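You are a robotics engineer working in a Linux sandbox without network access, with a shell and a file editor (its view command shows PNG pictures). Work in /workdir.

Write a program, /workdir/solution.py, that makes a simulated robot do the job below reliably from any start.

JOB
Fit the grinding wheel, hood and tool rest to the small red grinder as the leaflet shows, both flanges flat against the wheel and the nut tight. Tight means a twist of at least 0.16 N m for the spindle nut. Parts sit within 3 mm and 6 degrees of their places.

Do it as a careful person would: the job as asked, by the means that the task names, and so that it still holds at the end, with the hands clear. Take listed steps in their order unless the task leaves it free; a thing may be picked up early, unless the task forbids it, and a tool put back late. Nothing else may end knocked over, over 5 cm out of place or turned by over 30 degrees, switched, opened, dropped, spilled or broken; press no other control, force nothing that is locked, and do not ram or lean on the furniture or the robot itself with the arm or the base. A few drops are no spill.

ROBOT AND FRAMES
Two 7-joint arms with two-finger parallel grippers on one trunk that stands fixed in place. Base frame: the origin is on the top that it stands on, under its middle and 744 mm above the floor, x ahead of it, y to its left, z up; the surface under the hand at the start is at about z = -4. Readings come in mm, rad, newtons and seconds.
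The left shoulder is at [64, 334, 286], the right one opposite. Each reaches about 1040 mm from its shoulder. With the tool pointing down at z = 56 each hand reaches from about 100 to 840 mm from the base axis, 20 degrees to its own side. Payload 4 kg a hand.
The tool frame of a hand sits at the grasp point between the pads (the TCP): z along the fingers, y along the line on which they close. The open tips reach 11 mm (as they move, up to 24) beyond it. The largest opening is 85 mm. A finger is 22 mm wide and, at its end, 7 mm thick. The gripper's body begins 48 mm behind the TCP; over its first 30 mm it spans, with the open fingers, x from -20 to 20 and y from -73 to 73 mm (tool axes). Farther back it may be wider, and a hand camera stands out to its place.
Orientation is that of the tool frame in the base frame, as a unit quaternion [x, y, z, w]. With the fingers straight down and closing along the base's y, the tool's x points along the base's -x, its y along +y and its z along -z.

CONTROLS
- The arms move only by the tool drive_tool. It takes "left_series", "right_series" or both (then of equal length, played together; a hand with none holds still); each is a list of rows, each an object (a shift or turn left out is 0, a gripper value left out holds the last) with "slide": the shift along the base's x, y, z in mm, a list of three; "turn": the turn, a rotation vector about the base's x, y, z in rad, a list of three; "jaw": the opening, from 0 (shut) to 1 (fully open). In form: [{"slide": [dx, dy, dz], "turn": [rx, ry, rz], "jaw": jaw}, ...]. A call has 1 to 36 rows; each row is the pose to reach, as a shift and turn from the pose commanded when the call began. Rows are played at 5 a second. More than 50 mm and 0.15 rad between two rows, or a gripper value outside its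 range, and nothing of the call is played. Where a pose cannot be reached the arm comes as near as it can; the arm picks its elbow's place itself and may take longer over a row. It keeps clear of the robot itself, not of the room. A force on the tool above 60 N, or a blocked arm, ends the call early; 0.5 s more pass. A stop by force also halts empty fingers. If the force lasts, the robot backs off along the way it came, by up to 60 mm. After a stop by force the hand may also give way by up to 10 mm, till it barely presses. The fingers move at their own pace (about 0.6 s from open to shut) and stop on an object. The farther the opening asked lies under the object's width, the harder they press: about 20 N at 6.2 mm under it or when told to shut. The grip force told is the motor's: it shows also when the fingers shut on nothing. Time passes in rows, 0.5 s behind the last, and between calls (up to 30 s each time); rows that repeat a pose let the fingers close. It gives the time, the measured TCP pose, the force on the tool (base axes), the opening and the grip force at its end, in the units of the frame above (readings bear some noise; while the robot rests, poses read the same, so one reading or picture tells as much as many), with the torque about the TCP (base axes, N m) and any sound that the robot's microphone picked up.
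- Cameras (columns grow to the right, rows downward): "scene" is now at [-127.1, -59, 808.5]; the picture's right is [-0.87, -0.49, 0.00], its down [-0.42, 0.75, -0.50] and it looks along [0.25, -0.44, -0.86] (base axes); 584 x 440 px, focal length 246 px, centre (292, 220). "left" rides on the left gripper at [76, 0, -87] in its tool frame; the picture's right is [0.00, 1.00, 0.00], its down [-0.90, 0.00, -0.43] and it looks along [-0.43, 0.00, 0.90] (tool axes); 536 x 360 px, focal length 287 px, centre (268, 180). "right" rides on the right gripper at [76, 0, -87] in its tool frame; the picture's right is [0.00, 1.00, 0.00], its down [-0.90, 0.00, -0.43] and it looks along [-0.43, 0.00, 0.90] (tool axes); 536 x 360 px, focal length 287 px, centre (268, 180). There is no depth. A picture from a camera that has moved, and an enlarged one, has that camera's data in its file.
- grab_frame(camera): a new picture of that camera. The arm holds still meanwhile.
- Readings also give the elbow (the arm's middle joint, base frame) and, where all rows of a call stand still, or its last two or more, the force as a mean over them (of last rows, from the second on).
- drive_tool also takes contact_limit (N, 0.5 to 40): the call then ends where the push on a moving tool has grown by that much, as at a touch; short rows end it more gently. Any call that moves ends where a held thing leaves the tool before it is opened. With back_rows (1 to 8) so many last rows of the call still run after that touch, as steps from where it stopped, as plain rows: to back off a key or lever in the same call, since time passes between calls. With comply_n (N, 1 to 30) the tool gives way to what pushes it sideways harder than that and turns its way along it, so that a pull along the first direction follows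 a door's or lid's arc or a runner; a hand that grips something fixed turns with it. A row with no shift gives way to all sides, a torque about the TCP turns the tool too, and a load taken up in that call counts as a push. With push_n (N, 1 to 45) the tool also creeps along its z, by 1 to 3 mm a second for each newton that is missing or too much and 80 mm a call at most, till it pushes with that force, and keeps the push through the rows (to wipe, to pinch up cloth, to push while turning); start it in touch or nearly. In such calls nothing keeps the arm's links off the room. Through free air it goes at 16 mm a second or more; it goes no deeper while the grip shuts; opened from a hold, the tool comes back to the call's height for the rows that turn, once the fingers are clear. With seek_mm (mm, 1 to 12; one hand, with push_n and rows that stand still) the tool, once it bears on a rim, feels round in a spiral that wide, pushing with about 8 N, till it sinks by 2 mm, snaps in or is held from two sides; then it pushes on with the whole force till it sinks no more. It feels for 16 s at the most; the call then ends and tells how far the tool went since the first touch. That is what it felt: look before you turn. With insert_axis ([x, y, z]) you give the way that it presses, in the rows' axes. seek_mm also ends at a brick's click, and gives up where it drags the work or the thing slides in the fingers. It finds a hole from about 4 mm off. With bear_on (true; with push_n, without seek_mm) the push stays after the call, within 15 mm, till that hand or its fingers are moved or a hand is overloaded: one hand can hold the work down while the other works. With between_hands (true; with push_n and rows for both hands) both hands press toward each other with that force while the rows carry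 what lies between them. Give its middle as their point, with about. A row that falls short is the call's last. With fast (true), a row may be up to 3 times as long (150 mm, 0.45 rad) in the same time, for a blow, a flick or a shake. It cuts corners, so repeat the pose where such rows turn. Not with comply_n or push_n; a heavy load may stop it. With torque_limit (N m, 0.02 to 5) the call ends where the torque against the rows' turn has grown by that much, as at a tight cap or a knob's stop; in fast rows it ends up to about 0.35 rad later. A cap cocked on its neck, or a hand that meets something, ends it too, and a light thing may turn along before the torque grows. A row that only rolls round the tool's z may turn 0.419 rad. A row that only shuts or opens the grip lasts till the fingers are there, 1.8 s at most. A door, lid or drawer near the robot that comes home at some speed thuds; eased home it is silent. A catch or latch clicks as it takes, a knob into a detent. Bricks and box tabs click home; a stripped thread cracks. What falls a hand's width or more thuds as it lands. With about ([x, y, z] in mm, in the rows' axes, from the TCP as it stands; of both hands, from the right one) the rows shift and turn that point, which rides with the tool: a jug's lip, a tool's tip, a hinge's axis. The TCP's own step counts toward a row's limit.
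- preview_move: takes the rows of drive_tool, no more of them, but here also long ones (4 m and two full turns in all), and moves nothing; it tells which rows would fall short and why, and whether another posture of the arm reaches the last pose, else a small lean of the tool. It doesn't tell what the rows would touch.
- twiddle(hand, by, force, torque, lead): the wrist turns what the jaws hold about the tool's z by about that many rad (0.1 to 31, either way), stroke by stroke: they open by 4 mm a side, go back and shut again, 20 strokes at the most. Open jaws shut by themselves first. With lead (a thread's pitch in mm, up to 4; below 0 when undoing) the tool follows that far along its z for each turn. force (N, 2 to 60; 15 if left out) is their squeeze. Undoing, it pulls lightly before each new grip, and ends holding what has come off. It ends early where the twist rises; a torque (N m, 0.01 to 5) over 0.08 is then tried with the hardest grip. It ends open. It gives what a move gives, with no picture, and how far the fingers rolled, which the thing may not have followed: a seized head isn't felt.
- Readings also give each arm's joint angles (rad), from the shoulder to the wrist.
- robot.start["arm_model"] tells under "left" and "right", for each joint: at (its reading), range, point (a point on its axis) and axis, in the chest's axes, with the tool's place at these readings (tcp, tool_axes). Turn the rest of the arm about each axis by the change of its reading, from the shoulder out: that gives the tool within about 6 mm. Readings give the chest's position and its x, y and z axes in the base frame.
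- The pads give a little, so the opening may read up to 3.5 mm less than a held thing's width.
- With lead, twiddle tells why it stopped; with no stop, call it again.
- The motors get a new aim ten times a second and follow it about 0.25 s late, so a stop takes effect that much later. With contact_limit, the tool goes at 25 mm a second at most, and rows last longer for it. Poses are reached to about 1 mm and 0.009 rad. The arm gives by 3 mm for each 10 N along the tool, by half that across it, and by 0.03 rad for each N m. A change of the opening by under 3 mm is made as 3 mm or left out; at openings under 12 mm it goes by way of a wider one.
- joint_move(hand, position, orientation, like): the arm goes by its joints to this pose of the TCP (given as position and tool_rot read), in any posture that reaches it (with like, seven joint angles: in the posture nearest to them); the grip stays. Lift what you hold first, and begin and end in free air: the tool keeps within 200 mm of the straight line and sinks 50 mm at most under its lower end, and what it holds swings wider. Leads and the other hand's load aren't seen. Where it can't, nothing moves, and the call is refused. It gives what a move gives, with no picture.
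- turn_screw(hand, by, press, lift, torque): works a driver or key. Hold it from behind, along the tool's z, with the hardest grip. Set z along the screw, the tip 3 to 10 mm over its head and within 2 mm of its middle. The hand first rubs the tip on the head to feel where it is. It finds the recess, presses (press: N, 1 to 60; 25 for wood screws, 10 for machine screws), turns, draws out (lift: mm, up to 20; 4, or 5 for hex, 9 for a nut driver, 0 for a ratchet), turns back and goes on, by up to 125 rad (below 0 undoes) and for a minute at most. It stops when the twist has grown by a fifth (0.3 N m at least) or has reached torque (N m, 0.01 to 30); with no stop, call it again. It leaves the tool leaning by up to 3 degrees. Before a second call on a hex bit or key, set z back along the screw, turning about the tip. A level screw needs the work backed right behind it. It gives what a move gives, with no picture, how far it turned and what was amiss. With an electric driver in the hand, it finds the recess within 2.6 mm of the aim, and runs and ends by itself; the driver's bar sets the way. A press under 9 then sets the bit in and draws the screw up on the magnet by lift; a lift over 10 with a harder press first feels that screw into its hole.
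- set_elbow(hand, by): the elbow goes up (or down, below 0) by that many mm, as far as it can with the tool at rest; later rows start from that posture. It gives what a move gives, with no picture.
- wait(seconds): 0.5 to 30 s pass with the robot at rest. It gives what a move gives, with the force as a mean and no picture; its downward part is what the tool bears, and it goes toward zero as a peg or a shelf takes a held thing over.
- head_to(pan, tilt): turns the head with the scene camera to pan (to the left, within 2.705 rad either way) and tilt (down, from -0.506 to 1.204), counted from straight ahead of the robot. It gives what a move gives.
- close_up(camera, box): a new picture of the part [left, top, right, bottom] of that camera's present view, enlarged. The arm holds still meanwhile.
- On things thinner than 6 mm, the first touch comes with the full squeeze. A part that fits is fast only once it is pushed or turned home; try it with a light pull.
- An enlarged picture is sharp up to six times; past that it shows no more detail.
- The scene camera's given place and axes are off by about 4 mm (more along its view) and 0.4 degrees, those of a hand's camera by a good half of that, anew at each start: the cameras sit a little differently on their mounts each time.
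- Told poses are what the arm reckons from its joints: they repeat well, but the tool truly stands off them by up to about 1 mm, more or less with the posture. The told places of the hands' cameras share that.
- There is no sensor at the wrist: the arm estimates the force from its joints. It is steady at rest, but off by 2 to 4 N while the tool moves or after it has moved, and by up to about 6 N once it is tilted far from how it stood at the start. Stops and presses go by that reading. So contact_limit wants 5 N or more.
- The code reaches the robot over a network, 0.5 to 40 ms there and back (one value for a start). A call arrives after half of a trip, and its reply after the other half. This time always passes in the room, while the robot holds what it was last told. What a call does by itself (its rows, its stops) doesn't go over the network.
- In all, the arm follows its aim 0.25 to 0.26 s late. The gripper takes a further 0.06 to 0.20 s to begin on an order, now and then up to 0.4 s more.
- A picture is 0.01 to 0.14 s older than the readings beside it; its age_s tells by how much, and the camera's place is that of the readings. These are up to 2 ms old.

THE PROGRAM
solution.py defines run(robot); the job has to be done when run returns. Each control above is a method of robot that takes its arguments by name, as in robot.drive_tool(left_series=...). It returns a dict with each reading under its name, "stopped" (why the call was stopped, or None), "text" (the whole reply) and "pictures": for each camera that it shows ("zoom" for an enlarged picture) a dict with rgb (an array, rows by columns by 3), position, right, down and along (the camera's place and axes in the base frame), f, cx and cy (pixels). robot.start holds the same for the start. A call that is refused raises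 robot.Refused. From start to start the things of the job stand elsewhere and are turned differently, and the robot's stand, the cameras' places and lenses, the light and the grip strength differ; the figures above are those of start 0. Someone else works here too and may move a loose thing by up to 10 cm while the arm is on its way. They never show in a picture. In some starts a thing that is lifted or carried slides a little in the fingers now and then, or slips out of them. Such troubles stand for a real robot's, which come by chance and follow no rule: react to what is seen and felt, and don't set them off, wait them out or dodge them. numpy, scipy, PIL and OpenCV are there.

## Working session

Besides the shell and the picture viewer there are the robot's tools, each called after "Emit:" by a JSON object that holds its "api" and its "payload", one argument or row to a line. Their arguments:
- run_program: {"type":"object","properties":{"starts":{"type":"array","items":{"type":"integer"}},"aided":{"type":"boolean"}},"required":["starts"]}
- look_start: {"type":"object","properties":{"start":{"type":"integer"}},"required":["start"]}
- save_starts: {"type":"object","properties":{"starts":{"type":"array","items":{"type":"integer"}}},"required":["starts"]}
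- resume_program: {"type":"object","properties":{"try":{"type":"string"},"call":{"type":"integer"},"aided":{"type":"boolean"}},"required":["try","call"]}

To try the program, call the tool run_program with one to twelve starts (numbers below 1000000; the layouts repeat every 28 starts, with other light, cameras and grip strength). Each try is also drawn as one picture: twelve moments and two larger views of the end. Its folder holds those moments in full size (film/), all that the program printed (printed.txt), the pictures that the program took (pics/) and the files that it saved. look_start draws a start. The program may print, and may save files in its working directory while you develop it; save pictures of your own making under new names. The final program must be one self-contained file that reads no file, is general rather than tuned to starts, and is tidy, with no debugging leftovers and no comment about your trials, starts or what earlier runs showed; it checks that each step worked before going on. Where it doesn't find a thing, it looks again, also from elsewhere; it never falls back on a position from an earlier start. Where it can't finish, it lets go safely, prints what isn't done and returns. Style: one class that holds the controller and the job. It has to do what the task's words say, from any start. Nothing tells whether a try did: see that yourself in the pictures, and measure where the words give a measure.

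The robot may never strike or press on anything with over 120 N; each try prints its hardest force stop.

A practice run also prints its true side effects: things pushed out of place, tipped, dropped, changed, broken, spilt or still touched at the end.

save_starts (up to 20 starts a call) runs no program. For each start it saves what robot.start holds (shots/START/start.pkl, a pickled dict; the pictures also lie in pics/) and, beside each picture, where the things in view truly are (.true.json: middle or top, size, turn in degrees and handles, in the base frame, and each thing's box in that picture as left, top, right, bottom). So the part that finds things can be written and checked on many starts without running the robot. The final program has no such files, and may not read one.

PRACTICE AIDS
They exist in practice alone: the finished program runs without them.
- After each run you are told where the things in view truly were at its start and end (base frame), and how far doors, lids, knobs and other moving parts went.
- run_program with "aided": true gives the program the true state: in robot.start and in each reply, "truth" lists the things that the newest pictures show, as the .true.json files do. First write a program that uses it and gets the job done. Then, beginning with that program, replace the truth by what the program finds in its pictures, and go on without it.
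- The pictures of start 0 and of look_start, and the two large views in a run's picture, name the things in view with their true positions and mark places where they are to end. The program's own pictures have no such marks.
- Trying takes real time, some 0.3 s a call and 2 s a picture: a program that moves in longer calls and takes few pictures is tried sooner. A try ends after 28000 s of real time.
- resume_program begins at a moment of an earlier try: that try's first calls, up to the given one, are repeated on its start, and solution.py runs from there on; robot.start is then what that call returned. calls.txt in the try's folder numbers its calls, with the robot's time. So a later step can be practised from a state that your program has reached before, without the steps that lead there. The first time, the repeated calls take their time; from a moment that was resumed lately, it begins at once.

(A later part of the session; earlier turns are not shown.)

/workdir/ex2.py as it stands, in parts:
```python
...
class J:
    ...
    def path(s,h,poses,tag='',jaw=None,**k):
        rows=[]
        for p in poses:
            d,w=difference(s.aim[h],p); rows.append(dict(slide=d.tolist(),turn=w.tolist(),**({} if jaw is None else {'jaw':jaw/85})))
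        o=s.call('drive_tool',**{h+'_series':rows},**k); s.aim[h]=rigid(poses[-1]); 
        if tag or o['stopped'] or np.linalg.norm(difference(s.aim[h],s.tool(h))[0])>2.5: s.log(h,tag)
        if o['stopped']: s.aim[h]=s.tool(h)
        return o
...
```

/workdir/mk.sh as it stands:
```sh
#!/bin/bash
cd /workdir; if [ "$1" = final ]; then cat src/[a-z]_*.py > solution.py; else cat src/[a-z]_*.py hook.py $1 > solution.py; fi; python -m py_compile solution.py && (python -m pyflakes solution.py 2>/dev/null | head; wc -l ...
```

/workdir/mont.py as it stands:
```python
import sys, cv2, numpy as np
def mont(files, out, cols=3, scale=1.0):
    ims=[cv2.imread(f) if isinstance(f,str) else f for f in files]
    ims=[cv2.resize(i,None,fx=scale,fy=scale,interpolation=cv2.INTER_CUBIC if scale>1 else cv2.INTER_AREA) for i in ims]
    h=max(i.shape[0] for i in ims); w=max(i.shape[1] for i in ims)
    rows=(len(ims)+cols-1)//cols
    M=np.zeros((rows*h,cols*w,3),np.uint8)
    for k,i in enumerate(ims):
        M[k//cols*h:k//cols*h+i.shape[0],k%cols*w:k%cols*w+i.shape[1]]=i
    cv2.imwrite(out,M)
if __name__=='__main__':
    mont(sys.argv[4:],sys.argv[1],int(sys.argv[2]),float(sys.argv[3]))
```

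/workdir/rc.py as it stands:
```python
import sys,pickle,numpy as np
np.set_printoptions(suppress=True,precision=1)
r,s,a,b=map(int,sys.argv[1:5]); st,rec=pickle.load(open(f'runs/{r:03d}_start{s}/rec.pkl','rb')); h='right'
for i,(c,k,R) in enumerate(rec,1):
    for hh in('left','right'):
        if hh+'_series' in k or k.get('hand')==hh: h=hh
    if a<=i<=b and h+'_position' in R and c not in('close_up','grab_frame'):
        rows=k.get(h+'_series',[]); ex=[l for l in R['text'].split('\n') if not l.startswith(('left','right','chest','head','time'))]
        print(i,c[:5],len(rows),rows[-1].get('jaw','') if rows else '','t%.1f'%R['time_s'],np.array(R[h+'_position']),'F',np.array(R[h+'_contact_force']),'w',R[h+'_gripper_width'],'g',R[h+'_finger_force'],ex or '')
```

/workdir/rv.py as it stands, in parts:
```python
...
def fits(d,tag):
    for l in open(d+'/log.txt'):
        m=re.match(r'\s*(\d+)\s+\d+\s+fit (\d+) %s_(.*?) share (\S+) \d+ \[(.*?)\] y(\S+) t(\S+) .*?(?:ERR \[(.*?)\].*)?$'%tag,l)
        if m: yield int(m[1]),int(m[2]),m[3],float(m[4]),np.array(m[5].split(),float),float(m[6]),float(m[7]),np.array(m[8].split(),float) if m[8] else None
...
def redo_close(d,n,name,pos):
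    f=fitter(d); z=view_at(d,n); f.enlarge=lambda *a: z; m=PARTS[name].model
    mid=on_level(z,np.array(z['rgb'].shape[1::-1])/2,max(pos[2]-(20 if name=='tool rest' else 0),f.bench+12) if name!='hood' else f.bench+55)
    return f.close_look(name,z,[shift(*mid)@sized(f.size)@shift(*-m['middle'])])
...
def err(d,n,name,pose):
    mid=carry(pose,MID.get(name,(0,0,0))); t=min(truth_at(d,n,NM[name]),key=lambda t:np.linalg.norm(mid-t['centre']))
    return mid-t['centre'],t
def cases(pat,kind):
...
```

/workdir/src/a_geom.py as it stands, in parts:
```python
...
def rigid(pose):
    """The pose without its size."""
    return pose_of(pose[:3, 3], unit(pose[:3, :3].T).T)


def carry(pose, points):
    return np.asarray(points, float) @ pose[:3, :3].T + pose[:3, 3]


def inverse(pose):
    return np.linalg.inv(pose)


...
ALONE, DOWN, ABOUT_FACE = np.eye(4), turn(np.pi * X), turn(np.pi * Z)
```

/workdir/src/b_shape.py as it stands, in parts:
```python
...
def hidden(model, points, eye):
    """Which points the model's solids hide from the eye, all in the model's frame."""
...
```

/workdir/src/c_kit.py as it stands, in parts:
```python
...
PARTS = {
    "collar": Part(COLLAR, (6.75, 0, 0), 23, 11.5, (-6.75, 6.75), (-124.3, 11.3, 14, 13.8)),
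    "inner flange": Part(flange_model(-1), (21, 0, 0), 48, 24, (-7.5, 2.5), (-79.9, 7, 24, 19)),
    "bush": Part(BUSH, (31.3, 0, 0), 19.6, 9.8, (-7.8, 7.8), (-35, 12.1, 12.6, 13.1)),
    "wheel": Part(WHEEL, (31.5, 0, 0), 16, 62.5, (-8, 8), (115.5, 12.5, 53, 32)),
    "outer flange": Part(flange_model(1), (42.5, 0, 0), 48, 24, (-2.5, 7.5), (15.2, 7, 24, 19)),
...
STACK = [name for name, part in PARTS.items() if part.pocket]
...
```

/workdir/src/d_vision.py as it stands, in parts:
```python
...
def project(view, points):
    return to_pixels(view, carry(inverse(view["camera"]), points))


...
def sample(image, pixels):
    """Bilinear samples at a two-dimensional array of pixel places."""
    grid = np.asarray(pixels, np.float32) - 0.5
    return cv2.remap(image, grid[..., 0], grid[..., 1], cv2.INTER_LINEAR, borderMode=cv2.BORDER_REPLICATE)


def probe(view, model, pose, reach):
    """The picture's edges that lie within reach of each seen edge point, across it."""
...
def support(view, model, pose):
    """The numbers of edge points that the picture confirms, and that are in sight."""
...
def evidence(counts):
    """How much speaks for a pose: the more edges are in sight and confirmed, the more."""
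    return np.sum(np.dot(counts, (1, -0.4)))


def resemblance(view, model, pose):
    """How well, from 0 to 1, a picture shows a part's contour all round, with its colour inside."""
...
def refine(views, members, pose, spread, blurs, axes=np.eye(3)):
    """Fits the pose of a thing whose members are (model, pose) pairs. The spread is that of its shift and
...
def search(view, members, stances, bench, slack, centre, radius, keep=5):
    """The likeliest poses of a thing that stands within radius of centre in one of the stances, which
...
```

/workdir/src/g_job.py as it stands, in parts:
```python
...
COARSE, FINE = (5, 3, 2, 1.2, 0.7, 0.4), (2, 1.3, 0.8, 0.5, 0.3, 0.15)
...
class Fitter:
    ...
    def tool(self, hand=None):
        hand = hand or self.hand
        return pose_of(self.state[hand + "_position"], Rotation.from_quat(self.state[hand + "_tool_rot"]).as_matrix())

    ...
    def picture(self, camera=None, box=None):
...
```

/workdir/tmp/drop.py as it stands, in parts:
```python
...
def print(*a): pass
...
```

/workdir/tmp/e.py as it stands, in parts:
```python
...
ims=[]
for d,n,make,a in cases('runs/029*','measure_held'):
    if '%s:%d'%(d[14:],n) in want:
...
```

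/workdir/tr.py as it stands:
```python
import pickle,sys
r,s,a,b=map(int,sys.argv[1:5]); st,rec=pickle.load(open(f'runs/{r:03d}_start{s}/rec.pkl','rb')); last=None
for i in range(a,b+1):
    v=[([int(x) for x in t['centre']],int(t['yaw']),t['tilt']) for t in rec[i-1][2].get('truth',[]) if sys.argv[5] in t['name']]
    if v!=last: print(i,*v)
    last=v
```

```bash
cd /workdir && grep -n "wheel" runs/033_start35/log.txt | grep -v "  fit" | cut -c1-220 | head -20; grep -A8 "held wheel" runs/033_start35/log.txt | grep -v "  fit" | cut -c1-200 | head -20; echo; for d in runs/03[0-3]_*; do echo -n "$d: "; grep -A1 "held wheel" $d/log.txt | grep push | cut -c12-100 | tr '\n' ';'; echo; done
```

```text
131: 150   206 PLAN wheel left final w15 c0.0 tips [ 0.   0.  28.6] z [ 0. -0. -1.] x [0. 1. 0.] tilts 0 0
134: 154   212 sight wheel [ 256.2 -214.9   67.8] y-72.1 t0.0 k0.955 ERR [ 0.2  1.1 -1.2] true [256.0, -216.0, 69.0] yaw 18.0 tilt 90
136: 156   214 sight wheel [ 255.9 -215.1   67.8] y-72.1 t0.0 k0.955 ERR [-0.1  0.9 -1.2] true [256.0, -216.0, 69.0] yaw 18.0 tilt 90
139: 166   232 held wheel [ 0.5 -0.8 56.6] ERR [-0.3  0.8  0.8] true [240.0, 41.0, 90.0] yaw 1.0 tilt 91 G [239.7 126.8  94.9] y-89.3 t0.0 k0.954
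142: 175   244 !! sight the wheel is not where it should be
369: 318   459 !! locate the wheel is not to be found
 166   232 held wheel [ 0.5 -0.8 56.6] ERR [-0.3  0.8  0.8] true [240.0, 41.0, 90.0] yaw 1.0 tilt 91 G [239.7 126.8  94.9] y-89.3 t0.0 k0.954
 170   239 push True [ 8.3 -0.3  2.1] F [18.3 -1.1 -7.2] ERR [0.4 1.8 1.1] true [240.0, 84.0, 96.0] yaw 1.0 tilt 87
 175   244 !! sight the wheel is not where it should be
 181   250   travel left [300.1  86.7 358.9] tilt 0.06 [-0.5  0.1 -0.3  1.6  0.1  1.4 -0.9] plan [-0.8  0.  -0.   1.7  0.   1.4 -0.8]
 182   250   search 1.5s ['0.70', '0.64', '0.57', '0.57', '0.55']
 183   250   search 0.3s ['0.55', '0.55', '0.52', '0.51', '0.43']
 183   250   search 0.3s ['0.55', '0.55', '0.54', '0.52', '0.51']

runs/030_start21: push True [ 0.5  0.  -0.2] F [ 4.   0.1 -3.7] ERR [-0.1  1.   0.4] true [297.0, 129.0, 88;
runs/030_start22: push True [ 0.2  0.2 -0.4] F [ 2.9  1.2 -3.2] ERR [-0.1  0.2 -0.9] true [237.0, -595.0, 8;
runs/030_start23: push True [ 0.3  0.  -0.1] F [ 5.3  0.4 -2.7] ERR [ 0.5  0.1 -0.2] true [262.0, -418.0, 8;
runs/030_start24: push True [ 0.3 -0.4 -0. ] F [ 2.1  2.4 -3.2] ERR [ 0.3  0.7 -0.6] true [175.0, -599.0, 9;
runs/030_start25: push True [ 0.1 -0.  -0.4] F [ 4.1 -0.3 -3.7] ERR [-0.3 -0.3 -0.5] true [332.0, -582.0, 9;
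runs/030_start26: push True [ 0.5  0.4 -0.1] F [ 3.5  0.1 -4.6] ERR [-0.1  1.  -0. ] true [229.0, 140.0, 93;
runs/030_start27: push True [ 0.2  0.3 -0.3] F [ 1.9  1.1 -3.9] ERR [-0.7  0.8 -0.9] true [300.0, -421.0, 9;
runs/031_start28: push True [-0.   0.7  0.3] F [ 3.4 -0.7 -4.6] ERR [1.2 0.7 0.7] true [219.0, -524.0, 92.0;
runs/031_start29: push True [0.4 0.6 0. ] F [ 2.3 -3.4 -5.7] ERR [-0.1 -0.6 -0.2] true [320.0, -467.0, 92.0;
runs/031_start30: push True [ 0.6  0.3 -0.2] F [ 6.  -1.9 -6.1] ERR [ 0.5 -1.3 -0.7] true [263.0, -206.0, 9;
runs/031_start31: push True [ 0.4  0.8 -0.5] F [ 3.6 -0.8 -4.4] ERR [-0.8  0.5 -1. ] true [243.0, -635.0, 9;
runs/031_start32: push True [ 0.2 -1.2 -0. ] F [ 4.   0.6 -3.9] ERR [-0.7  0.3 -0.9] true [287.0, 116.0, 10;
runs/031_start33: push True [-0.1  0.1 -0.1] F [ 3.4  0.4 -3.1] ERR [-0.3  0.2 -1. ] true [300.0, -612.0, 9;
runs/031_start34: push True [ 4.1 -0.  -0.3] F [ 9.9  2.  -2.7] ERR [-0.4 -0.  -0.7] true [282.0, -618.0, 8;
runs/031_start35: push True [-0.   1.  -0.3] F [ 3.8 -0.6 -3. ] ERR [ 0.4  0.2 -0.4] true [241.0, 96.0, 95.;
runs/032_start35: push True [-0.1 -0.   0.8] F [ 4.   1.3 -3.6] ERR [0.2 1.1 0.7] true [240.0, 95.0, 95.0] ;
runs/032_start36: push True [2.5 0.6 0.1] F [ 7.4 -0.2 -0.3] ERR [0.9 0.3 0. ] true [216.0, 1.0, 88.0] yaw ;
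runs/032_start37: push True [ 0.9 -0.9 -3.2] F [ 4.9  0.9 -2.2] ERR [-0.   0.3 -3.6] true [276.0, 117.0, 90;
runs/032_start38: push True [ 0.2 -0.4 -0. ] F [ 3.5  1.7 -2.6] ERR [ 0.8 -0.3 -0.3] true [223.0, -438.0, 9;
runs/033_start28: push True [0.  1.  0.5] F [ 1.3 -1.  -8. ] ERR [ 0.4  0.4 -1.2] true [220.0, -524.0, 94.0;
runs/033_start35: push True [ 8.3 -0.3  2.1] F [18.3 -1.1 -7.2] ERR [0.4 1.8 1.1] true [240.0, 84.0, 96.0] ;
runs/033_start36: push True [ 5.6  0.4 -0.7] F [ 6.3 -1.1 -4. ] ERR [ 0.4  0.2 -0.7] true [216.0, -3.0, 88.;
runs/033_start37: push False [13.9 -1.8 -2. ] F [10.8  1.1 -3.2] ERR [ 0.4  0.7 -4.5] true [265.0, 107.0, 9;push True [ 0.4  0.2 -2.7] F [ 1.6  1.2 -4.1] ERR [-0.4  0.5 -3.2] true [277.0, 117.0, 90;
runs/033_start38: push True [ 0.5 -0.2  0.1] F [ 4.7 -0.9 -3.1] ERR [ 0.1 -0.7  0.9] true [224.0, -438.0, 9;
runs/033_start39: push True [0.1 0.9 0.3] F [ 3.5 -1.3 -3.3] ERR [ 0.3  0.6 -0.5] true [259.0, 41.0, 89.0] ;
runs/033_start40: push True [ 0.8 -1.5  0.1] F [ 2.5  0.4 -2.9] ERR [-1.  -0.3 -1.5] true [200.0, 143.0, 97;
runs/033_start42: push True [ 8.4 -0.1  1.2] F [23.7  4.3  1.5] ERR [0.6 1.5 0.3] true [213.0, -190.0, 99.0;push True [ 2.8 -0.4  0.9] F [11.   1.3 -1.5] ERR [1.2 0.9 1. ] true [212.0, -183.0, 98.0;
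```

```bash
cd /workdir && python rc.py 33 35 160 175; python tr.py 33 35 160 176 'grinding wheel' | head -20; python tr.py 33 35 140 176 'reducing bush' | head; grep -n "wheel" runs/033_start42/log.txt | grep -v "  fit" | cut -c1-200 | head -20; grep -B1 -A3 "push True \[ 8.4" runs/033_start42/log.txt | cut -c1-200
```

```text
160 drive 5  t220.0 [ 255.  -214.4  152.4] F [ 0.4 -0.6 -3.4] w 15.2 g 43.4 
161 drive 2  t221.2 [ 255.2 -215.1  176.7] F [-0.8  0.4 -3.6] w 15.2 g 42.5 
162 drive 36  t229.0 [278.3 -47.  177.4] F [ 1.1  0.2 -5.1] w 15.2 g 42.5 
163 drive 7  t230.9 [240.7  41.1 176.9] F [ 0.3  0.1 -4.3] w 15.2 g 42.8 
164 drive 3  t232.1 [239.7  40.6 147.4] F [ 0.7  0.2 -4. ] w 15.2 g 42.5 
167 drive 1  t233.3 [239.4  50.2 151.7] F [ 1.3 -0.9 -4.1] w 15.2 g 42.2 
168 drive 10  t235.9 [239.   78.4 152.1] F [-0.6 -0.4 -4.3] w 15.2 g 42.3 
169 drive 5  t237.4 [238.9  84.6 152.6] F [ 1.6 -5.6 -4.7] w 15.2 g 42.5 
170 drive 6  t239.2 [238.9  87.6 153.7] F [ -0.9 -18.3  -7.2] w 15.2 g 43.4 
171 drive 1  t239.9 [238.6  87.5 153.6] F [ 0.1 -3.5 -4.3] w 15.2 g 43.0 
172 drive 1 0.2964705882352941 t240.9 [238.6  88.5 153.8] F [-0.3 -0.9  0.5] w 25.3 g 0.4 
173 drive 5  t242.4 [237.8  89.8 199. ] F [ 0.  -0.6  0.3] w 25.3 g 0.1 
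174 drive 1 1.0 t243.8 [237.8  89.8 198.8] F [ 0.  -0.7  0.3] w 85.1 g 0.2 
160 ([255, -215, 101], 18, 89)
161 ([256, -215, 125], 18, 89)
162 ([279, -47, 126], 4, 90)
163 ([241, 42, 119], 1, 90)
164 ([240, 41, 90], 1, 91)
167 ([241, 50, 94], 1, 90)
168 ([240, 79, 95], 1, 90)
169 ([240, 84, 95], 1, 90)
170 ([240, 84, 96], 1, 87)
172 ([241, 85, 94], 1, 92)
173 ([241, 86, 93], 0, 104)
140 ([241, 40, 96], 1, 90)
143 ([241, 50, 96], 1, 90)
144 ([241, 93, 96], 1, 90)
145 ([241, 96, 95], 1, 90)
146 ([240, 96, 95], 1, 89)
147 ([241, 96, 95], 1, 90)
169 ([240, 96, 95], 1, 90)
170 ([241, 96, 96], 1, 87)
171 ([241, 95, 95], 1, 87)
172 ([241, 96, 95], 1, 91)
174: 207   324 PLAN wheel right final w16 c0.0 tips [ 0.   0.  29.9] z [ 0. -0. -1.] x [0. 1. 0.] tilts 0 9
180: 216   339 sight wheel [ 311.  -533.5   69.7] y-74.9 t0.0 k0.989 ERR [-0.  -0.5 -1.3] true [311.0, -533.0, 71.0] yaw 15.0 tilt 90
182: 218   340 sight wheel [ 309.7 -534.    69.7] y-75.0 t0.0 k1.007 ERR [-1.3 -1.  -1.3] true [311.0, -533.0, 71.0] yaw 15.0 tilt 90
184: 224   355 !! travel the wheel has slipped
229: 255   389 note wheel [ 220.8 -239.2   62.5] y91.4 t0.4 k0.996 ERR [ 0.8 -0.2  1.5] true [220.0, -239.0, 61.0] yaw 2.0 tilt 90
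230: 255   389 PLAN wheel right final w16 c0.0 tips [ 0.   0.  29.9] z [ 0. -0. -1.] x [0. 1. 0.] tilts 17 9
233: 259   398 sight wheel [ 220.6 -238.3   62.1] y-88.7 t17.2 k0.996 ERR [0.6 0.7 1.1] true [220.0, -239.0, 61.0] yaw 2.0 tilt 90
235: 261   399 sight wheel [ 220.6 -238.3   61.9] y-88.7 t17.2 k0.996 ERR [0.6 0.7 0.9] true [220.0, -239.0, 61.0] yaw 2.0 tilt 90
238: 270   408 held wheel [ 1.1 -0.1 53.8] ERR [1.3 0.6 0.6] true [213.0, -238.0, 97.0] yaw 2.0 tilt 90 G [ 212.9 -146.9   98.1] y-88.9 t0.0 k0.996
241: 279   420 !! sight the wheel is not where it should be
264: 296   440 note wheel [ 213.4 -186.7   97.7] y-88.9 t11.8 k0.996 ERR [0.4 1.3 0.7] true [213.0, -188.0, 97.0] yaw 2.0 tilt 102
265: 296   440 PLAN wheel right final w16 c0.0 tips [ 0.   0.  29.9] z [ 0. -0. -1.] x [0. 1. 0.] tilts 15 9
268: 300   444 sight wheel [ 214.1 -187.5   97.6] y-89.1 t14.7 k0.996 ERR [1.1 0.5 0.6] true [213.0, -188.0, 97.0] yaw 2.0 tilt 102
270: 302   445 sight wheel [ 214.  -187.6   97.6] y-89.2 t14.7 k0.996 ERR [1.  0.4 0.6] true [213.0, -188.0, 97.0] yaw 2.0 tilt 102
273: 311   457 held wheel [ 1.   0.  53.8] ERR [ 0.6 -0.1  0.5] true [214.0, -236.0, 98.0] yaw 1.0 tilt 90 G [ 212.8 -147.    98.1] y-89.0 t0.0 k0.996
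276: 320   469 sight wheel [ 213.7 -181.8   97.9] y-89.0 t0.3 k0.996 ERR [0.7 1.2 0.9] true [213.0, -183.0, 97.0] yaw 1.0 tilt 90
277: 320   469 OFF wheel 3.4 0.005 [ 3.4  0.3 -0.2]
278: 320   469 note wheel [ 213.3 -178.4   98.1] y-89.0 t0.0 k0.996 ERR [0.3 4.6 1.1] true [213.0, -183.0, 97.0] yaw 1.0 tilt 90
 270   408 held wheel [ 1.1 -0.1 53.8] ERR [1.3 0.6 0.6] true [213.0, -238.0, 97.0] yaw 2.0 tilt 90 G [ 212.9 -146.9   98.1] y-88.9 t0.0 k0.996
 274   415 push True [ 8.4 -0.1  1.2] F [23.7  4.3  1.5] ERR [0.6 1.5 0.3] true [213.0, -190.0, 99.0] yaw 2.0 tilt 87
 279   420   fit 75 sight_wheel share 0.29 191 [ 214.1 -190.6   98. ] y-88.2 t1.5 k0.996 f458 score 0.29
 279   420 !! sight the wheel is not where it should be
 285   427   travel right [ 213.5 -247.9  356.7] tilt 0.06 [-0.2 -0.4  0.5  1.9  0.1  1.6  1.8] plan [ 0.6 -0.3  0.   1.9 -0.1  1.5  2.2]
```

```bash
cd /workdir && cat > tmp/st.py <<'E'
import glob,re,numpy as np,collections
D=collections.defaultdict(list)
for f in sorted(glob.glob('runs/03*/log.txt')+glob.glob('runs/02[89]*/log.txt')):
    for l in open(f):
        m=re.search(r'fit (\d+) (close|second_look)_(.+?) share ([\d.]+) (\d+) .* (?:res|min) ([\d.]+) ERR \[(.*?)\]',l)
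        if m:
            e=np.array(m[7].split(),float); true=np.linalg.norm(e[:2])<9 and abs(e[2])<25
            D[m[2],m[3],true].append((float(m[4]),float(m[6]),f[5:-8]+':'+m[1]))
for k in sorted(D):
    v=D[k]; s=np.array([x[:2] for x in v])
    if k[2]: w=sorted(v,key=lambda x:x[0]+x[1])[:4]
    else: w=sorted(v,key=lambda x:-x[0]-x[1])[:4]
    print(k,len(v),'share',np.percentile(s[:,0],[0,50,100]).round(2),'res',np.percentile(s[:,1],[0,50,100]).round(2),' '.join('%.2f/%.2f(%s)'%(a,b,c.replace('_start','.')) for a,b,c in w))
E
python - < tmp/st.py
```

```text
('close', 'bush', np.False_) 5 share [0.23 0.42 0.64] res [0.06 0.2  0.92] 0.55/0.92(032.37:164) 0.64/0.11(032.38:66) 0.37/0.20(032.35:74) 0.42/0.06(032.36:74)
('close', 'bush', np.True_) 11 share [0.61 0.79 0.89] res [0.81 0.96 1.  ] 0.61/0.96(032.38:67) 0.68/0.91(032.37:163) 0.68/0.92(032.35:76) 0.79/0.82(033.42:48)
('close', 'collar', np.False_) 115 share [0.04 0.59 0.84] res [0.   0.46 0.99] 0.82/0.99(032.37:90) 0.83/0.96(032.37:119) 0.84/0.94(032.37:105) 0.80/0.97(032.37:88)
('close', 'collar', np.True_) 14 share [0.65 0.78 0.87] res [0.87 1.   1.  ] 0.65/0.98(033.42:36) 0.77/0.87(033.42:32) 0.76/0.97(032.36:43) 0.74/1.00(032.35:47)
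('close', 'hood', np.False_) 72 share [0.16 0.38 0.73] res [0.13 0.34 0.83] 0.73/0.83(030.22:19) 0.72/0.56(033.42:169) 0.64/0.60(033.42:172) 0.66/0.53(033.42:150)
('close', 'hood', np.True_) 116 share [0.54 0.77 0.91] res [0.4  0.9  0.99] 0.59/0.40(030.21:21) 0.54/0.60(033.40:22) 0.76/0.40(033.42:138) 0.75/0.42(033.42:128)
('close', 'inner flange', np.False_) 15 share [0.24 0.59 0.67] res [0.12 0.38 1.  ] 0.65/1.00(032.35:65) 0.67/0.95(032.35:66) 0.65/0.70(032.36:56) 0.62/0.45(032.36:55)
('close', 'inner flange', np.True_) 10 share [0.63 0.73 0.85] res [0.9  0.96 0.99] 0.64/0.91(032.36:52) 0.63/0.96(032.38:58) 0.75/0.90(032.37:150) 0.70/0.96(032.36:66)
('close', 'nut', np.False_) 90 share [0.15 0.59 0.82] res [0.12 0.46 0.85] 0.72/0.77(030.22:59) 0.82/0.61(031.28:90) 0.57/0.85(031.33:60) 0.76/0.60(031.28:97)
('close', 'nut', np.True_) 42 share [0.46 0.65 0.82] res [0.49 0.92 1.  ] 0.53/0.49(031.28:78) 0.57/0.72(033.38:65) 0.53/0.79(031.28:64) 0.49/0.87(033.38:58)
('close', 'outer flange', np.False_) 105 share [0.06 0.55 0.78] res [0.07 0.34 0.78] 0.73/0.70(031.30:65) 0.70/0.71(032.38:174) 0.62/0.78(032.38:177) 0.74/0.65(031.30:56)
('close', 'outer flange', np.True_) 55 share [0.6  0.8  0.91] res [0.82 0.96 1.  ] 0.64/0.82(032.35:101) 0.66/0.84(029.20:83) 0.65/0.87(031.30:55) 0.64/0.90(031.35:58)
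('close', 'tool rest', np.False_) 253 share [0.2  0.46 0.78] res [0.01 0.46 0.97] 0.78/0.96(029.15:82) 0.77/0.97(033.36:25) 0.75/0.95(029.15:81) 0.72/0.93(033.42:22)
('close', 'tool rest', np.True_) 159 share [0.5  0.73 0.92] res [0.59 0.96 1.  ] 0.55/0.59(029.18:28) 0.57/0.59(032.36:183) 0.54/0.66(029.19:116) 0.53/0.69(031.35:132)
('close', 'wheel', np.False_) 104 share [0.04 0.33 0.9 ] res [0.   0.34 0.93] 0.90/0.93(032.36:85) 0.85/0.92(032.36:86) 0.82/0.64(029.20:61) 0.52/0.78(032.37:175)
('close', 'wheel', np.True_) 29 share [0.42 0.8  0.93] res [0.46 0.95 1.  ] 0.46/0.46(030.21:61) 0.42/0.57(033.35:57) 0.44/0.64(033.35:60) 0.64/0.72(029.20:75)
('second_look', 'bush', np.True_) 6 share [0.24 0.66 0.82] res [0.28 0.87 0.99] 0.24/0.28(032.37:166) 0.40/0.76(032.37:168) 0.60/0.94(032.38:69) 0.82/0.81(033.42:51)
('second_look', 'collar', np.False_) 22 share [0.09 0.35 0.65] res [0.   0.43 0.85] 0.65/0.84(032.37:89) 0.54/0.84(032.37:118) 0.41/0.84(032.37:97) 0.46/0.66(032.37:104)
('second_look', 'collar', np.True_) 6 share [0.3  0.62 0.81] res [0.72 0.98 1.  ] 0.30/0.72(032.35:48) 0.46/0.78(032.35:57) 0.53/0.98(032.36:44) 0.70/0.98(033.42:37)
('second_look', 'hood', np.False_) 4 share [0.14 0.22 0.34] res [0.1  0.15 0.23] 0.34/0.10(033.42:177) 0.29/0.14(033.42:136) 0.15/0.23(033.42:175) 0.14/0.16(033.42:179)
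('second_look', 'hood', np.True_) 46 share [0.49 0.72 0.85] res [0.66 0.88 0.96] 0.49/0.72(033.39:26) 0.52/0.82(033.42:20) 0.68/0.68(028.14:17) 0.57/0.82(031.30:25)
('second_look', 'inner flange', np.False_) 1 share [0.48 0.48 0.48] res [0.96 0.96 0.96] 0.48/0.96(032.35:67)
('second_look', 'inner flange', np.True_) 5 share [0.46 0.56 0.75] res [0.93 0.96 0.99] 0.46/0.96(032.38:59) 0.54/0.96(032.36:64) 0.56/0.95(032.36:58) 0.70/0.93(032.36:67)
('second_look', 'nut', np.False_) 9 share [0.05 0.13 0.45] res [0.19 0.28 0.56] 0.45/0.23(031.28:83) 0.35/0.28(031.28:101) 0.06/0.56(031.28:112) 0.25/0.37(031.28:91)
('second_look', 'nut', np.True_) 18 share [0.46 0.63 0.75] res [0.42 0.88 0.99] 0.56/0.42(031.28:70) 0.63/0.42(031.28:75) 0.55/0.56(031.28:66) 0.46/0.76(030.22:61)
('second_look', 'outer flange', np.False_) 11 share [0.08 0.33 0.46] res [0.17 0.28 0.45] 0.43/0.45(032.38:182) 0.39/0.44(032.38:98) 0.46/0.28(032.38:163) 0.34/0.38(032.38:161)
('second_look', 'outer flange', np.True_) 19 share [0.4  0.73 0.78] res [0.86 0.95 0.99] 0.40/0.95(032.35:103) 0.49/0.91(031.35:60) 0.63/0.93(030.21:82) 0.68/0.88(031.30:60)
('second_look', 'tool rest', np.False_) 15 share [0.08 0.33 0.5 ] res [0.12 0.33 0.69] 0.50/0.69(028.14:147) 0.41/0.54(028.14:133) 0.41/0.53(028.14:154) 0.37/0.55(028.14:126)
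('second_look', 'tool rest', np.True_) 67 share [0.28 0.53 0.69] res [0.46 0.87 0.98] 0.38/0.46(028.13:27) 0.35/0.70(030.22:30) 0.48/0.58(029.18:32) 0.37/0.70(033.42:27)
('second_look', 'wheel', np.False_) 4 share [0.15 0.24 0.65] res [0.21 0.35 0.83] 0.65/0.83(032.36:87) 0.26/0.40(033.42:64) 0.21/0.30(033.35:112) 0.15/0.21(033.35:102)
('second_look', 'wheel', np.True_) 13 share [0.33 0.65 0.89] res [0.43 0.92 1.  ] 0.33/0.43(033.35:61) 0.52/0.75(029.20:76) 0.61/0.80(029.20:64) 0.65/0.83(032.38:80)
```

```bash
cd /workdir && cat rv.py; cat ov.py; cat tmp/nut.py; python ov.py 33:35:57,60,61 33:42:128,138,169
```

```text
# rebuild views of an old run
import pickle,glob,re,functools
from dev import *
_MODELS = dict({n: p.model for n, p in PARTS.items()}, G=GRINDER, R=RACK, H=HOLDER, B=BENCH, T=TRUNK, C=COLUMN)
@functools.lru_cache(None)
def load(d):
    st,rec=pickle.load(open(d+'/rec.pkl','rb'))
    files=sorted(glob.glob(d+'/pics/*.png'),key=lambda p:int(p.split('/')[-1].split('_')[0]))
    calls=[i+1 for i,c in enumerate(rec) if c[2].get('pictures')]
    u=pickle.Unpickler(open(d+'/state_collar.pkl','rb')); u.persistent_load=_MODELS.get
    return rec,dict(zip(calls,files[-len(calls):])),u.load()[1]
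def view_at(d,n):
    rec,files,S=load(d); c,k,R=rec[n-1]; p=dict(list(R['pictures'].values())[0]); p['rgb']=cv2.imread(files[n])[:,:,::-1]; cam=k['camera']
    st=next(r[2] for r in rec[n-1::-1] if 'right_position' in r[2])
    scr=[t for nm,t in S['things'].items() if nm!='bench' and nm not in PARTS]
    if cam in HANDS: scr.append((fingers(st[cam+'_gripper_width']),pose_of(st[cam+'_position'],Rotation.from_quat(st[cam+'_tool_rot']).as_matrix())))
    return dict(view_of(p,S['mount'][cam],scr),source=cam)
def truth_at(d,n,name):
    rec=load(d)[0]
    for r in rec[n-1::-1]:
        T=[t for t in r[2].get('truth',[]) if t['name']==name]
        if T: return T
def fits(d,tag):
    for l in open(d+'/log.txt'):
        m=re.match(r'\s*(\d+)\s+\d+\s+fit (\d+) %s_(.*?) share (\S+) \d+ \[(.*?)\] y(\S+) t(\S+) .*?(?:ERR \[(.*?)\].*)?$'%tag,l)
        if m: yield int(m[1]),int(m[2]),m[3],float(m[4]),np.array(m[5].split(),float),float(m[6]),float(m[7]),np.array(m[8].split(),float) if m[8] else None
def overlay(view, items,k=1):
    im = np.ascontiguousarray((255 * (view['rgb'][:, :, ::-1] / 255.) ** .8).astype(np.uint8)); im=cv2.resize(im,None,fx=k,fy=k,interpolation=cv2.INTER_CUBIC)
    for model, pose in items:
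        f = probe(view, model, pose, .5)
        if not f: continue
        ok = (f['weights'] * (np.abs(f['offsets']) < max(1, .25 * f['zoom']))).max(1)
        for p, o in zip(f['pixels']*k, ok): cv2.circle(im, tuple(((p - .5) * 16).astype(int).tolist()), 14, (0, 255, 0) if o > .4 else (255, 0, 255), -1, cv2.LINE_AA, 4)
    return im
def fitter(d):
    f=Fitter.__new__(Fitter); vars(f).update(load(d)[2]); return f
def redo_close(d,n,name,pos):
    f=fitter(d); z=view_at(d,n); f.enlarge=lambda *a: z; m=PARTS[name].model
    mid=on_level(z,np.array(z['rgb'].shape[1::-1])/2,max(pos[2]-(20 if name=='tool rest' else 0),f.bench+12) if name!='hood' else f.bench+55)
    return f.close_look(name,z,[shift(*mid)@sized(f.size)@shift(*-m['middle'])])
NM={'collar': 'spacer collar', 'inner flange': 'wheel flange', 'outer flange': 'wheel flange', 'bush': 'reducing bush', 'wheel': 'grinding wheel', 'nut': 'spindle nut', 'hood': 'wheel hood', 'tool rest': 'tool rest'}
MID = {'inner flange': (-2.5, 0, 0), 'outer flange': (2.5, 0, 0), 'hood': (0, 23.3, 9.7), 'tool rest': (0, 0, -24.1)}
def err(d,n,name,pose):
    mid=carry(pose,MID.get(name,(0,0,0))); t=min(truth_at(d,n,NM[name]),key=lambda t:np.linalg.norm(mid-t['centre']))
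    return mid-t['centre'],t
def cases(pat,kind):
    for d in sorted(glob.glob(pat)):
        if not os.path.exists(d+'/cases.pkl'): continue
        u=pickle.Unpickler(open(d+'/cases.pkl','rb')); u.persistent_load=_MODELS.get; rec,files,_=load(d)
        st=pickle.load(open(d+'/rec.pkl','rb'))[0]
        for c,p in st['pictures'].items(): p['rgb']=np.zeros((360,536,3),np.uint8)
        for k,n,S,a in u.load():
            if k!=kind: continue
            def make(n=n,S=S,rec=rec,files=files,st=st):
                f=Fitter.__new__(Fitter); vars(f).update({k:(dict(v) if isinstance(v,dict) else v) for k,v in S.items()}); f.held=f.held and Held(*f.held); f.n=n
                f.robot=type('R',(),{'start':st}); f.bare=load(d)[2]['bare']
                def call(control,**k):
                    f.n+=1; return {'pictures':{a:dict(p,rgb=cv2.imread(files[f.n])[:,:,::-1]) for a,p in rec[f.n-1][2]['pictures'].items()}}
                f.call=call; return f
            yield d,n,make,a
import pickle,sys,glob,cv2,numpy as np
from mont import mont
# ov.py RUN:START:n,n,n ...
ims=[]
for a in sys.argv[1:]:
    r,s,ns=a.split(':'); d=f'runs/{int(r):03d}_start{s}'
    for n in ns.split(','):
        if n[0]=='p':
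            rec=pickle.load(open(d+'/rec.pkl','rb'))[1]; k=sum(1 for c in rec[:int(n[1:])] if c[2].get('pictures'))
        f=glob.glob(sorted(glob.glob(d+'/pics/*.png'),key=lambda p:int(p.split('/')[-1].split('_')[0]))[k-1-sum(1 for c in rec if c[2].get('pictures'))] if n[0]=='p' else f'{d}/film/{int(n[1:]):02d}_*' if n[0]=='f' else f'{d}/o{int(n):03d}_*')[0]; im=cv2.imread(f)
        parts=[cv2.resize(im,(536,360))] if n[0] in 'pf' else np.split(im,im.shape[1]//536,1)
        for p in parts:
            p=p.copy(); cv2.putText(p,f'{s}:{n}',(3,14),0,.5,(0,255,255)); ims.append(p)
mont(ims,'tmp/m.png',min(3,len(ims)) if len(ims)!=4 else 2,1)
from rv import *
res=[]
for d in ['runs/031_start28']:
    C=list(fits(d,'close'))
    for n,i,name,sh,pos,y,t,e in fits(d,'second_look'):
        if name!='nut': continue
        z2=view_at(d,n)
        c=min([c for c in C if n-24<c[0]<n and c[2]==name],key=lambda c:np.linalg.norm(c[4]-pos)+.3*(n-c[0]))
        r1,z,poses=redo_close(d,c[0],name,c[4]); f=fitter(d); f.look_at=lambda *a: z2; f.enlarge=lambda *a: z2
        r2,p=f.second_look(name,z,poses); print(n,err(d,n,name,p)[0].round(1),'%.2f %.2f'%(r1,r2))
E=[];A=[]
for d,n,make,a in cases('runs/031*','measure_held'):
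    f=make()
    if f.held.name=='nut': f.measure_held(); E.append(err(d,n,'nut',f.tool()@f.held.pose)[0]@f.at_grinder()[:3,:3])
print(np.round(E,1).T)
last=None
for d,n,make,a in cases('runs/031_start3[1-5]','off_seat'):
    if a[0]=='nut':
        f=make(); r=f.off_seat('nut'); print(('\n' if d!=last else '')+'%.1f'%(inverse(f.way_in('nut')[0])@f.things['nut'][1])[0,3],end=' '); last=d
```

View /workdir/tmp/m.png

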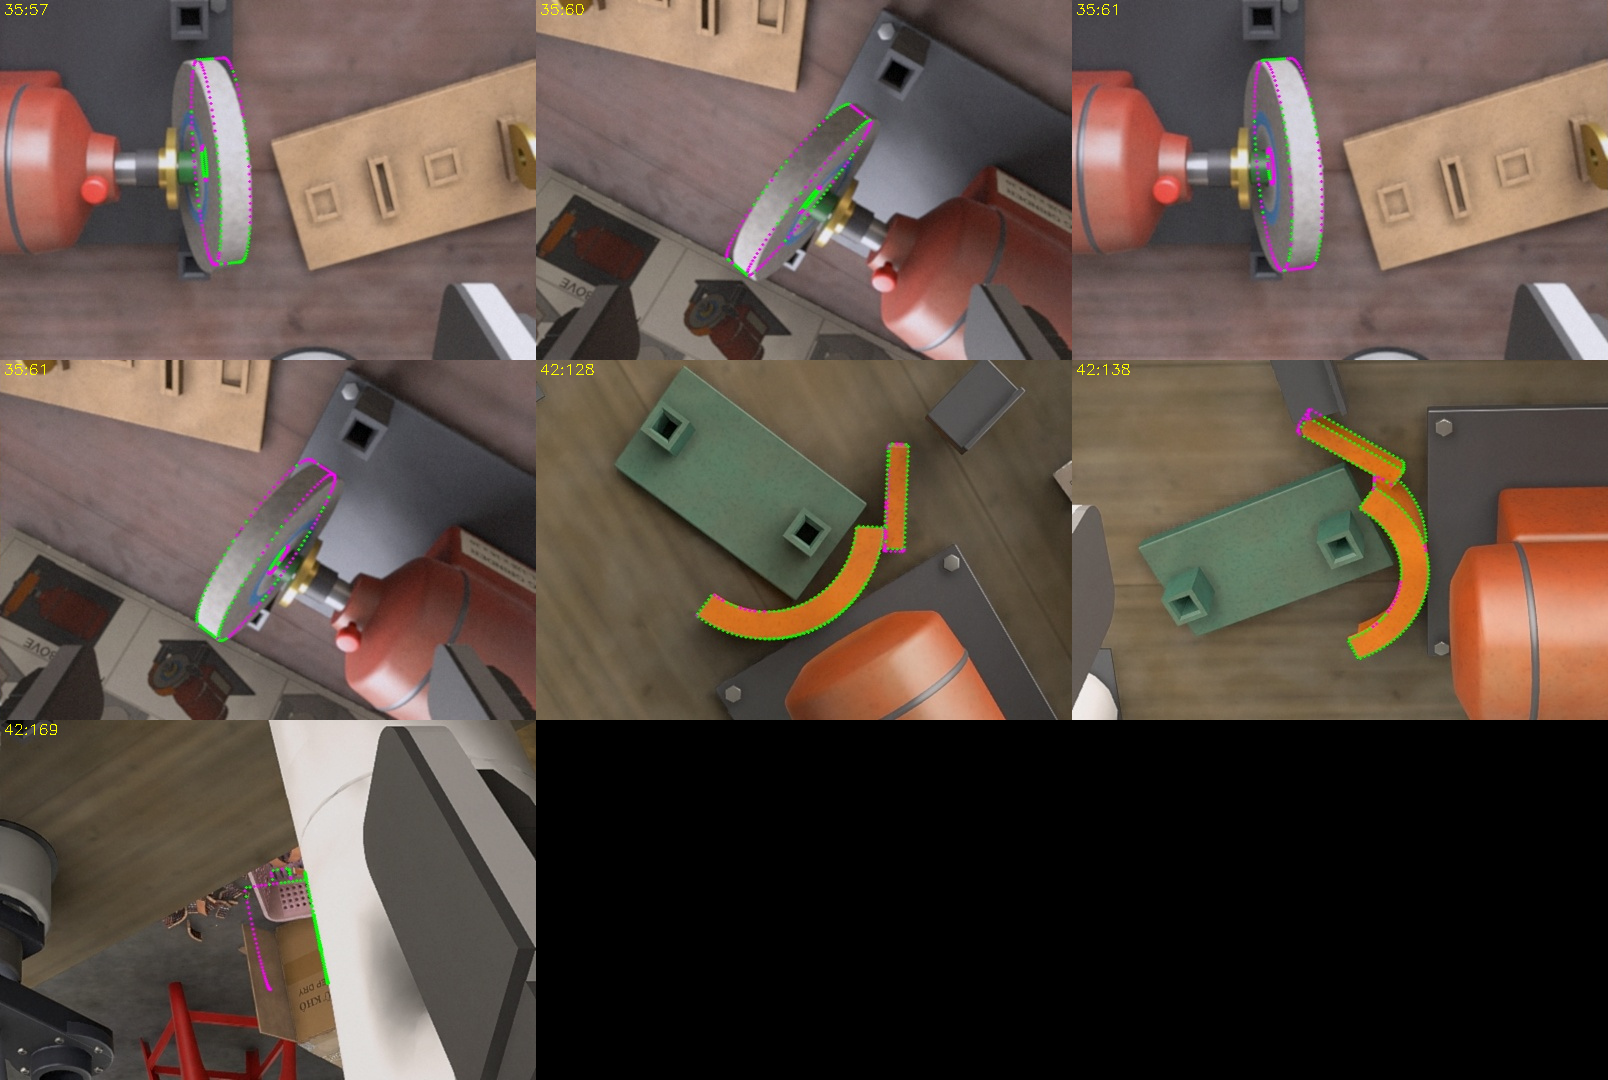

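```bash
cd /workdir && cat > tmp/hue.py <<'E'
from rv import *
import collections
def hues(view, model, pose):
    found = probe(view, model, pose, 1.5)
    camera = inverse(pose) @ view["camera"]
    eye, aside = camera[:3, 3], found["normals"] @ camera[:3, :2].T
    inward = sum(side * hidden(model, 2 * (found["points"] + 0.8 * side * aside) - eye, eye) for side in (-1, 1))
    tones = sample(view["tone"], project(view, carry(pose, [found["points"] + 1.5 * inward[:, None] * aside])))[0]
    return np.median((tones @ [(1, -1), (0, 2), (-1, -1)])[inward!=0],0)
D=collections.defaultdict(list)
for pat in ('runs/02[89]*','runs/03[013]*'):
  for d,n,make,a in cases(pat,'measure_held'):
    f=make(); name=f.held.name
    if any(x[0]==d for x in D[name]): continue
    try:
        w=f.picture(); z=f.picture(box=[0,0,1,1]); m=PARTS[name].model
        c,p=refine([z],[(m,ALONE)],f.tool()@f.held.pose,(1,1,1,.02,.02,.02,0),FINE)
        if c>.4: D[name].append((d,*hues(z,m,p),resemblance(z,m,p)))
    except Exception as e: print(d,n,repr(e))
for k,v in D.items():
    a=np.array([x[1:] for x in v]); print(k,len(v)); print(np.percentile(a,[0,10,50,90,100],axis=0).T.round(2))
E
python - < tmp/hue.py
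```

```text
collar 29
[[-0.09  0.    0.05  0.12  0.13]
 [-0.05 -0.03  0.01  0.05  0.07]
 [ 0.96  0.98  0.99  1.    1.  ]]
inner flange 29
[[0.5  0.57 0.76 0.96 1.1 ]
 [0.13 0.21 0.33 0.47 0.56]
 [0.7  0.85 0.96 0.99 1.  ]]
bush 29
[[-0.24 -0.08 -0.01  0.04  0.1 ]
 [ 0.47  0.53  0.65  0.76  0.79]
 [ 0.87  0.91  0.96  0.99  0.99]]
wheel 29
[[-0.12 -0.    0.08  0.14  0.17]
 [-0.11 -0.06  0.04  0.09  0.12]
 [ 0.7   0.86  0.95  0.99  1.  ]]
outer flange 27
[[0.52 0.6  0.75 1.   1.1 ]
 [0.14 0.2  0.36 0.49 0.63]
 [0.48 0.75 0.96 0.99 1.  ]]
nut 26
[[-0.03  0.08  0.17  0.26  0.35]
 [-0.06 -0.03  0.05  0.08  0.12]
 [ 0.87  0.9   0.96  0.99  0.99]]
hood 24
[[ 0.21  0.83  0.98  1.2   1.58]
 [-0.12 -0.04  0.17  0.39  0.51]
 [ 0.24  0.32  0.63  0.75  0.8 ]]
tool rest 23
[[-0.14 -0.06  0.01  0.1   0.14]
 [-0.07 -0.05  0.01  0.06  0.07]
 [ 0.56  0.92  0.97  0.99  1.  ]]
```

```bash
cd /workdir && cat > tmp/cl.py <<'E'
from rv import *
import sys,collections,os,time
names=os.environ['N'].split(','); out={}
for d in sorted(glob.glob('runs/03*')+glob.glob('runs/029*')):
    if not os.path.exists(d+'/state_collar.pkl'): continue
    for n,i,name,sh,pos,y,t,e in fits(d,'close'):
        if name in names and e is not None and np.linalg.norm(e[:2])<9 and abs(e[2])<25 and (name in STACK or n>60 or i%3==0):
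            r,z,poses=redo_close(d,n,name,pos); ee,tr=err(d,n,name,poses[0]); p=rigid(poses[0])
            tilt=np.degrees(np.arccos(abs(p[2,0]))) if name in STACK else np.degrees(np.arccos(p[2,2]))
            tt=min(tr['tilt'],180-tr['tilt']) if name in STACK else tr['tilt']
            out[d[5:].replace('_start','.'),i,name]=(r,evidence(support(z,PARTS[name].model,poses[0])),abs(tilt-tt))
pickle.dump(out,open('tmp/cl_%s.pkl'%os.environ['T'],'wb')); print(len(out),time.process_time())
E
cat dev.py | head -20; ./mk.sh; (N="hood,wheel" T=a0 python - < tmp/cl.py &  N="inner flange,outer flange" T=b0 python - < tmp/cl.py; wait)
```

```text
import glob,pickle,cv2,numpy as np
from mont import mont
from scipy.spatial.transform import Rotation as Rot
np.set_printoptions(suppress=True,precision=2,linewidth=160)
def load(pat):
    out=[]
    for f in sorted(glob.glob(pat)):
        P=pickle.load(open(f,'rb')); P['rgb']=cv2.imdecode(P.pop('png'),1); P['file']=f
        c=P['cam']
        if c!='scene':
            P['tp']=np.array(P['state'][c+'_position']); P['tR']=Rot.from_quat(P['state'][c+'_tool_rot']).as_matrix(); P['w']=P['state'][c+'_gripper_width']
        out.append(P)
    return out
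def bgr(P,g=1.0): return np.ascontiguousarray((255*(P['rgb'][:,:,::-1]/255.)**g).astype(np.uint8))
def _ray(P,uv):
    d=P['along']+((uv[0]-P['cx'])*P['right']+(uv[1]-P['cy'])*P['down'])/P['f']; return d/np.linalg.norm(d)
def tri(*obs):
    A=np.zeros((3,3)); b=np.zeros(3)
    for P,uv in obs:
        d=_ray(P,uv); M=np.eye(3)-np.outer(d,d); A+=M; b+=M@P['position']
1761 solution.py
65 51.789892442
92 200.94523393
```

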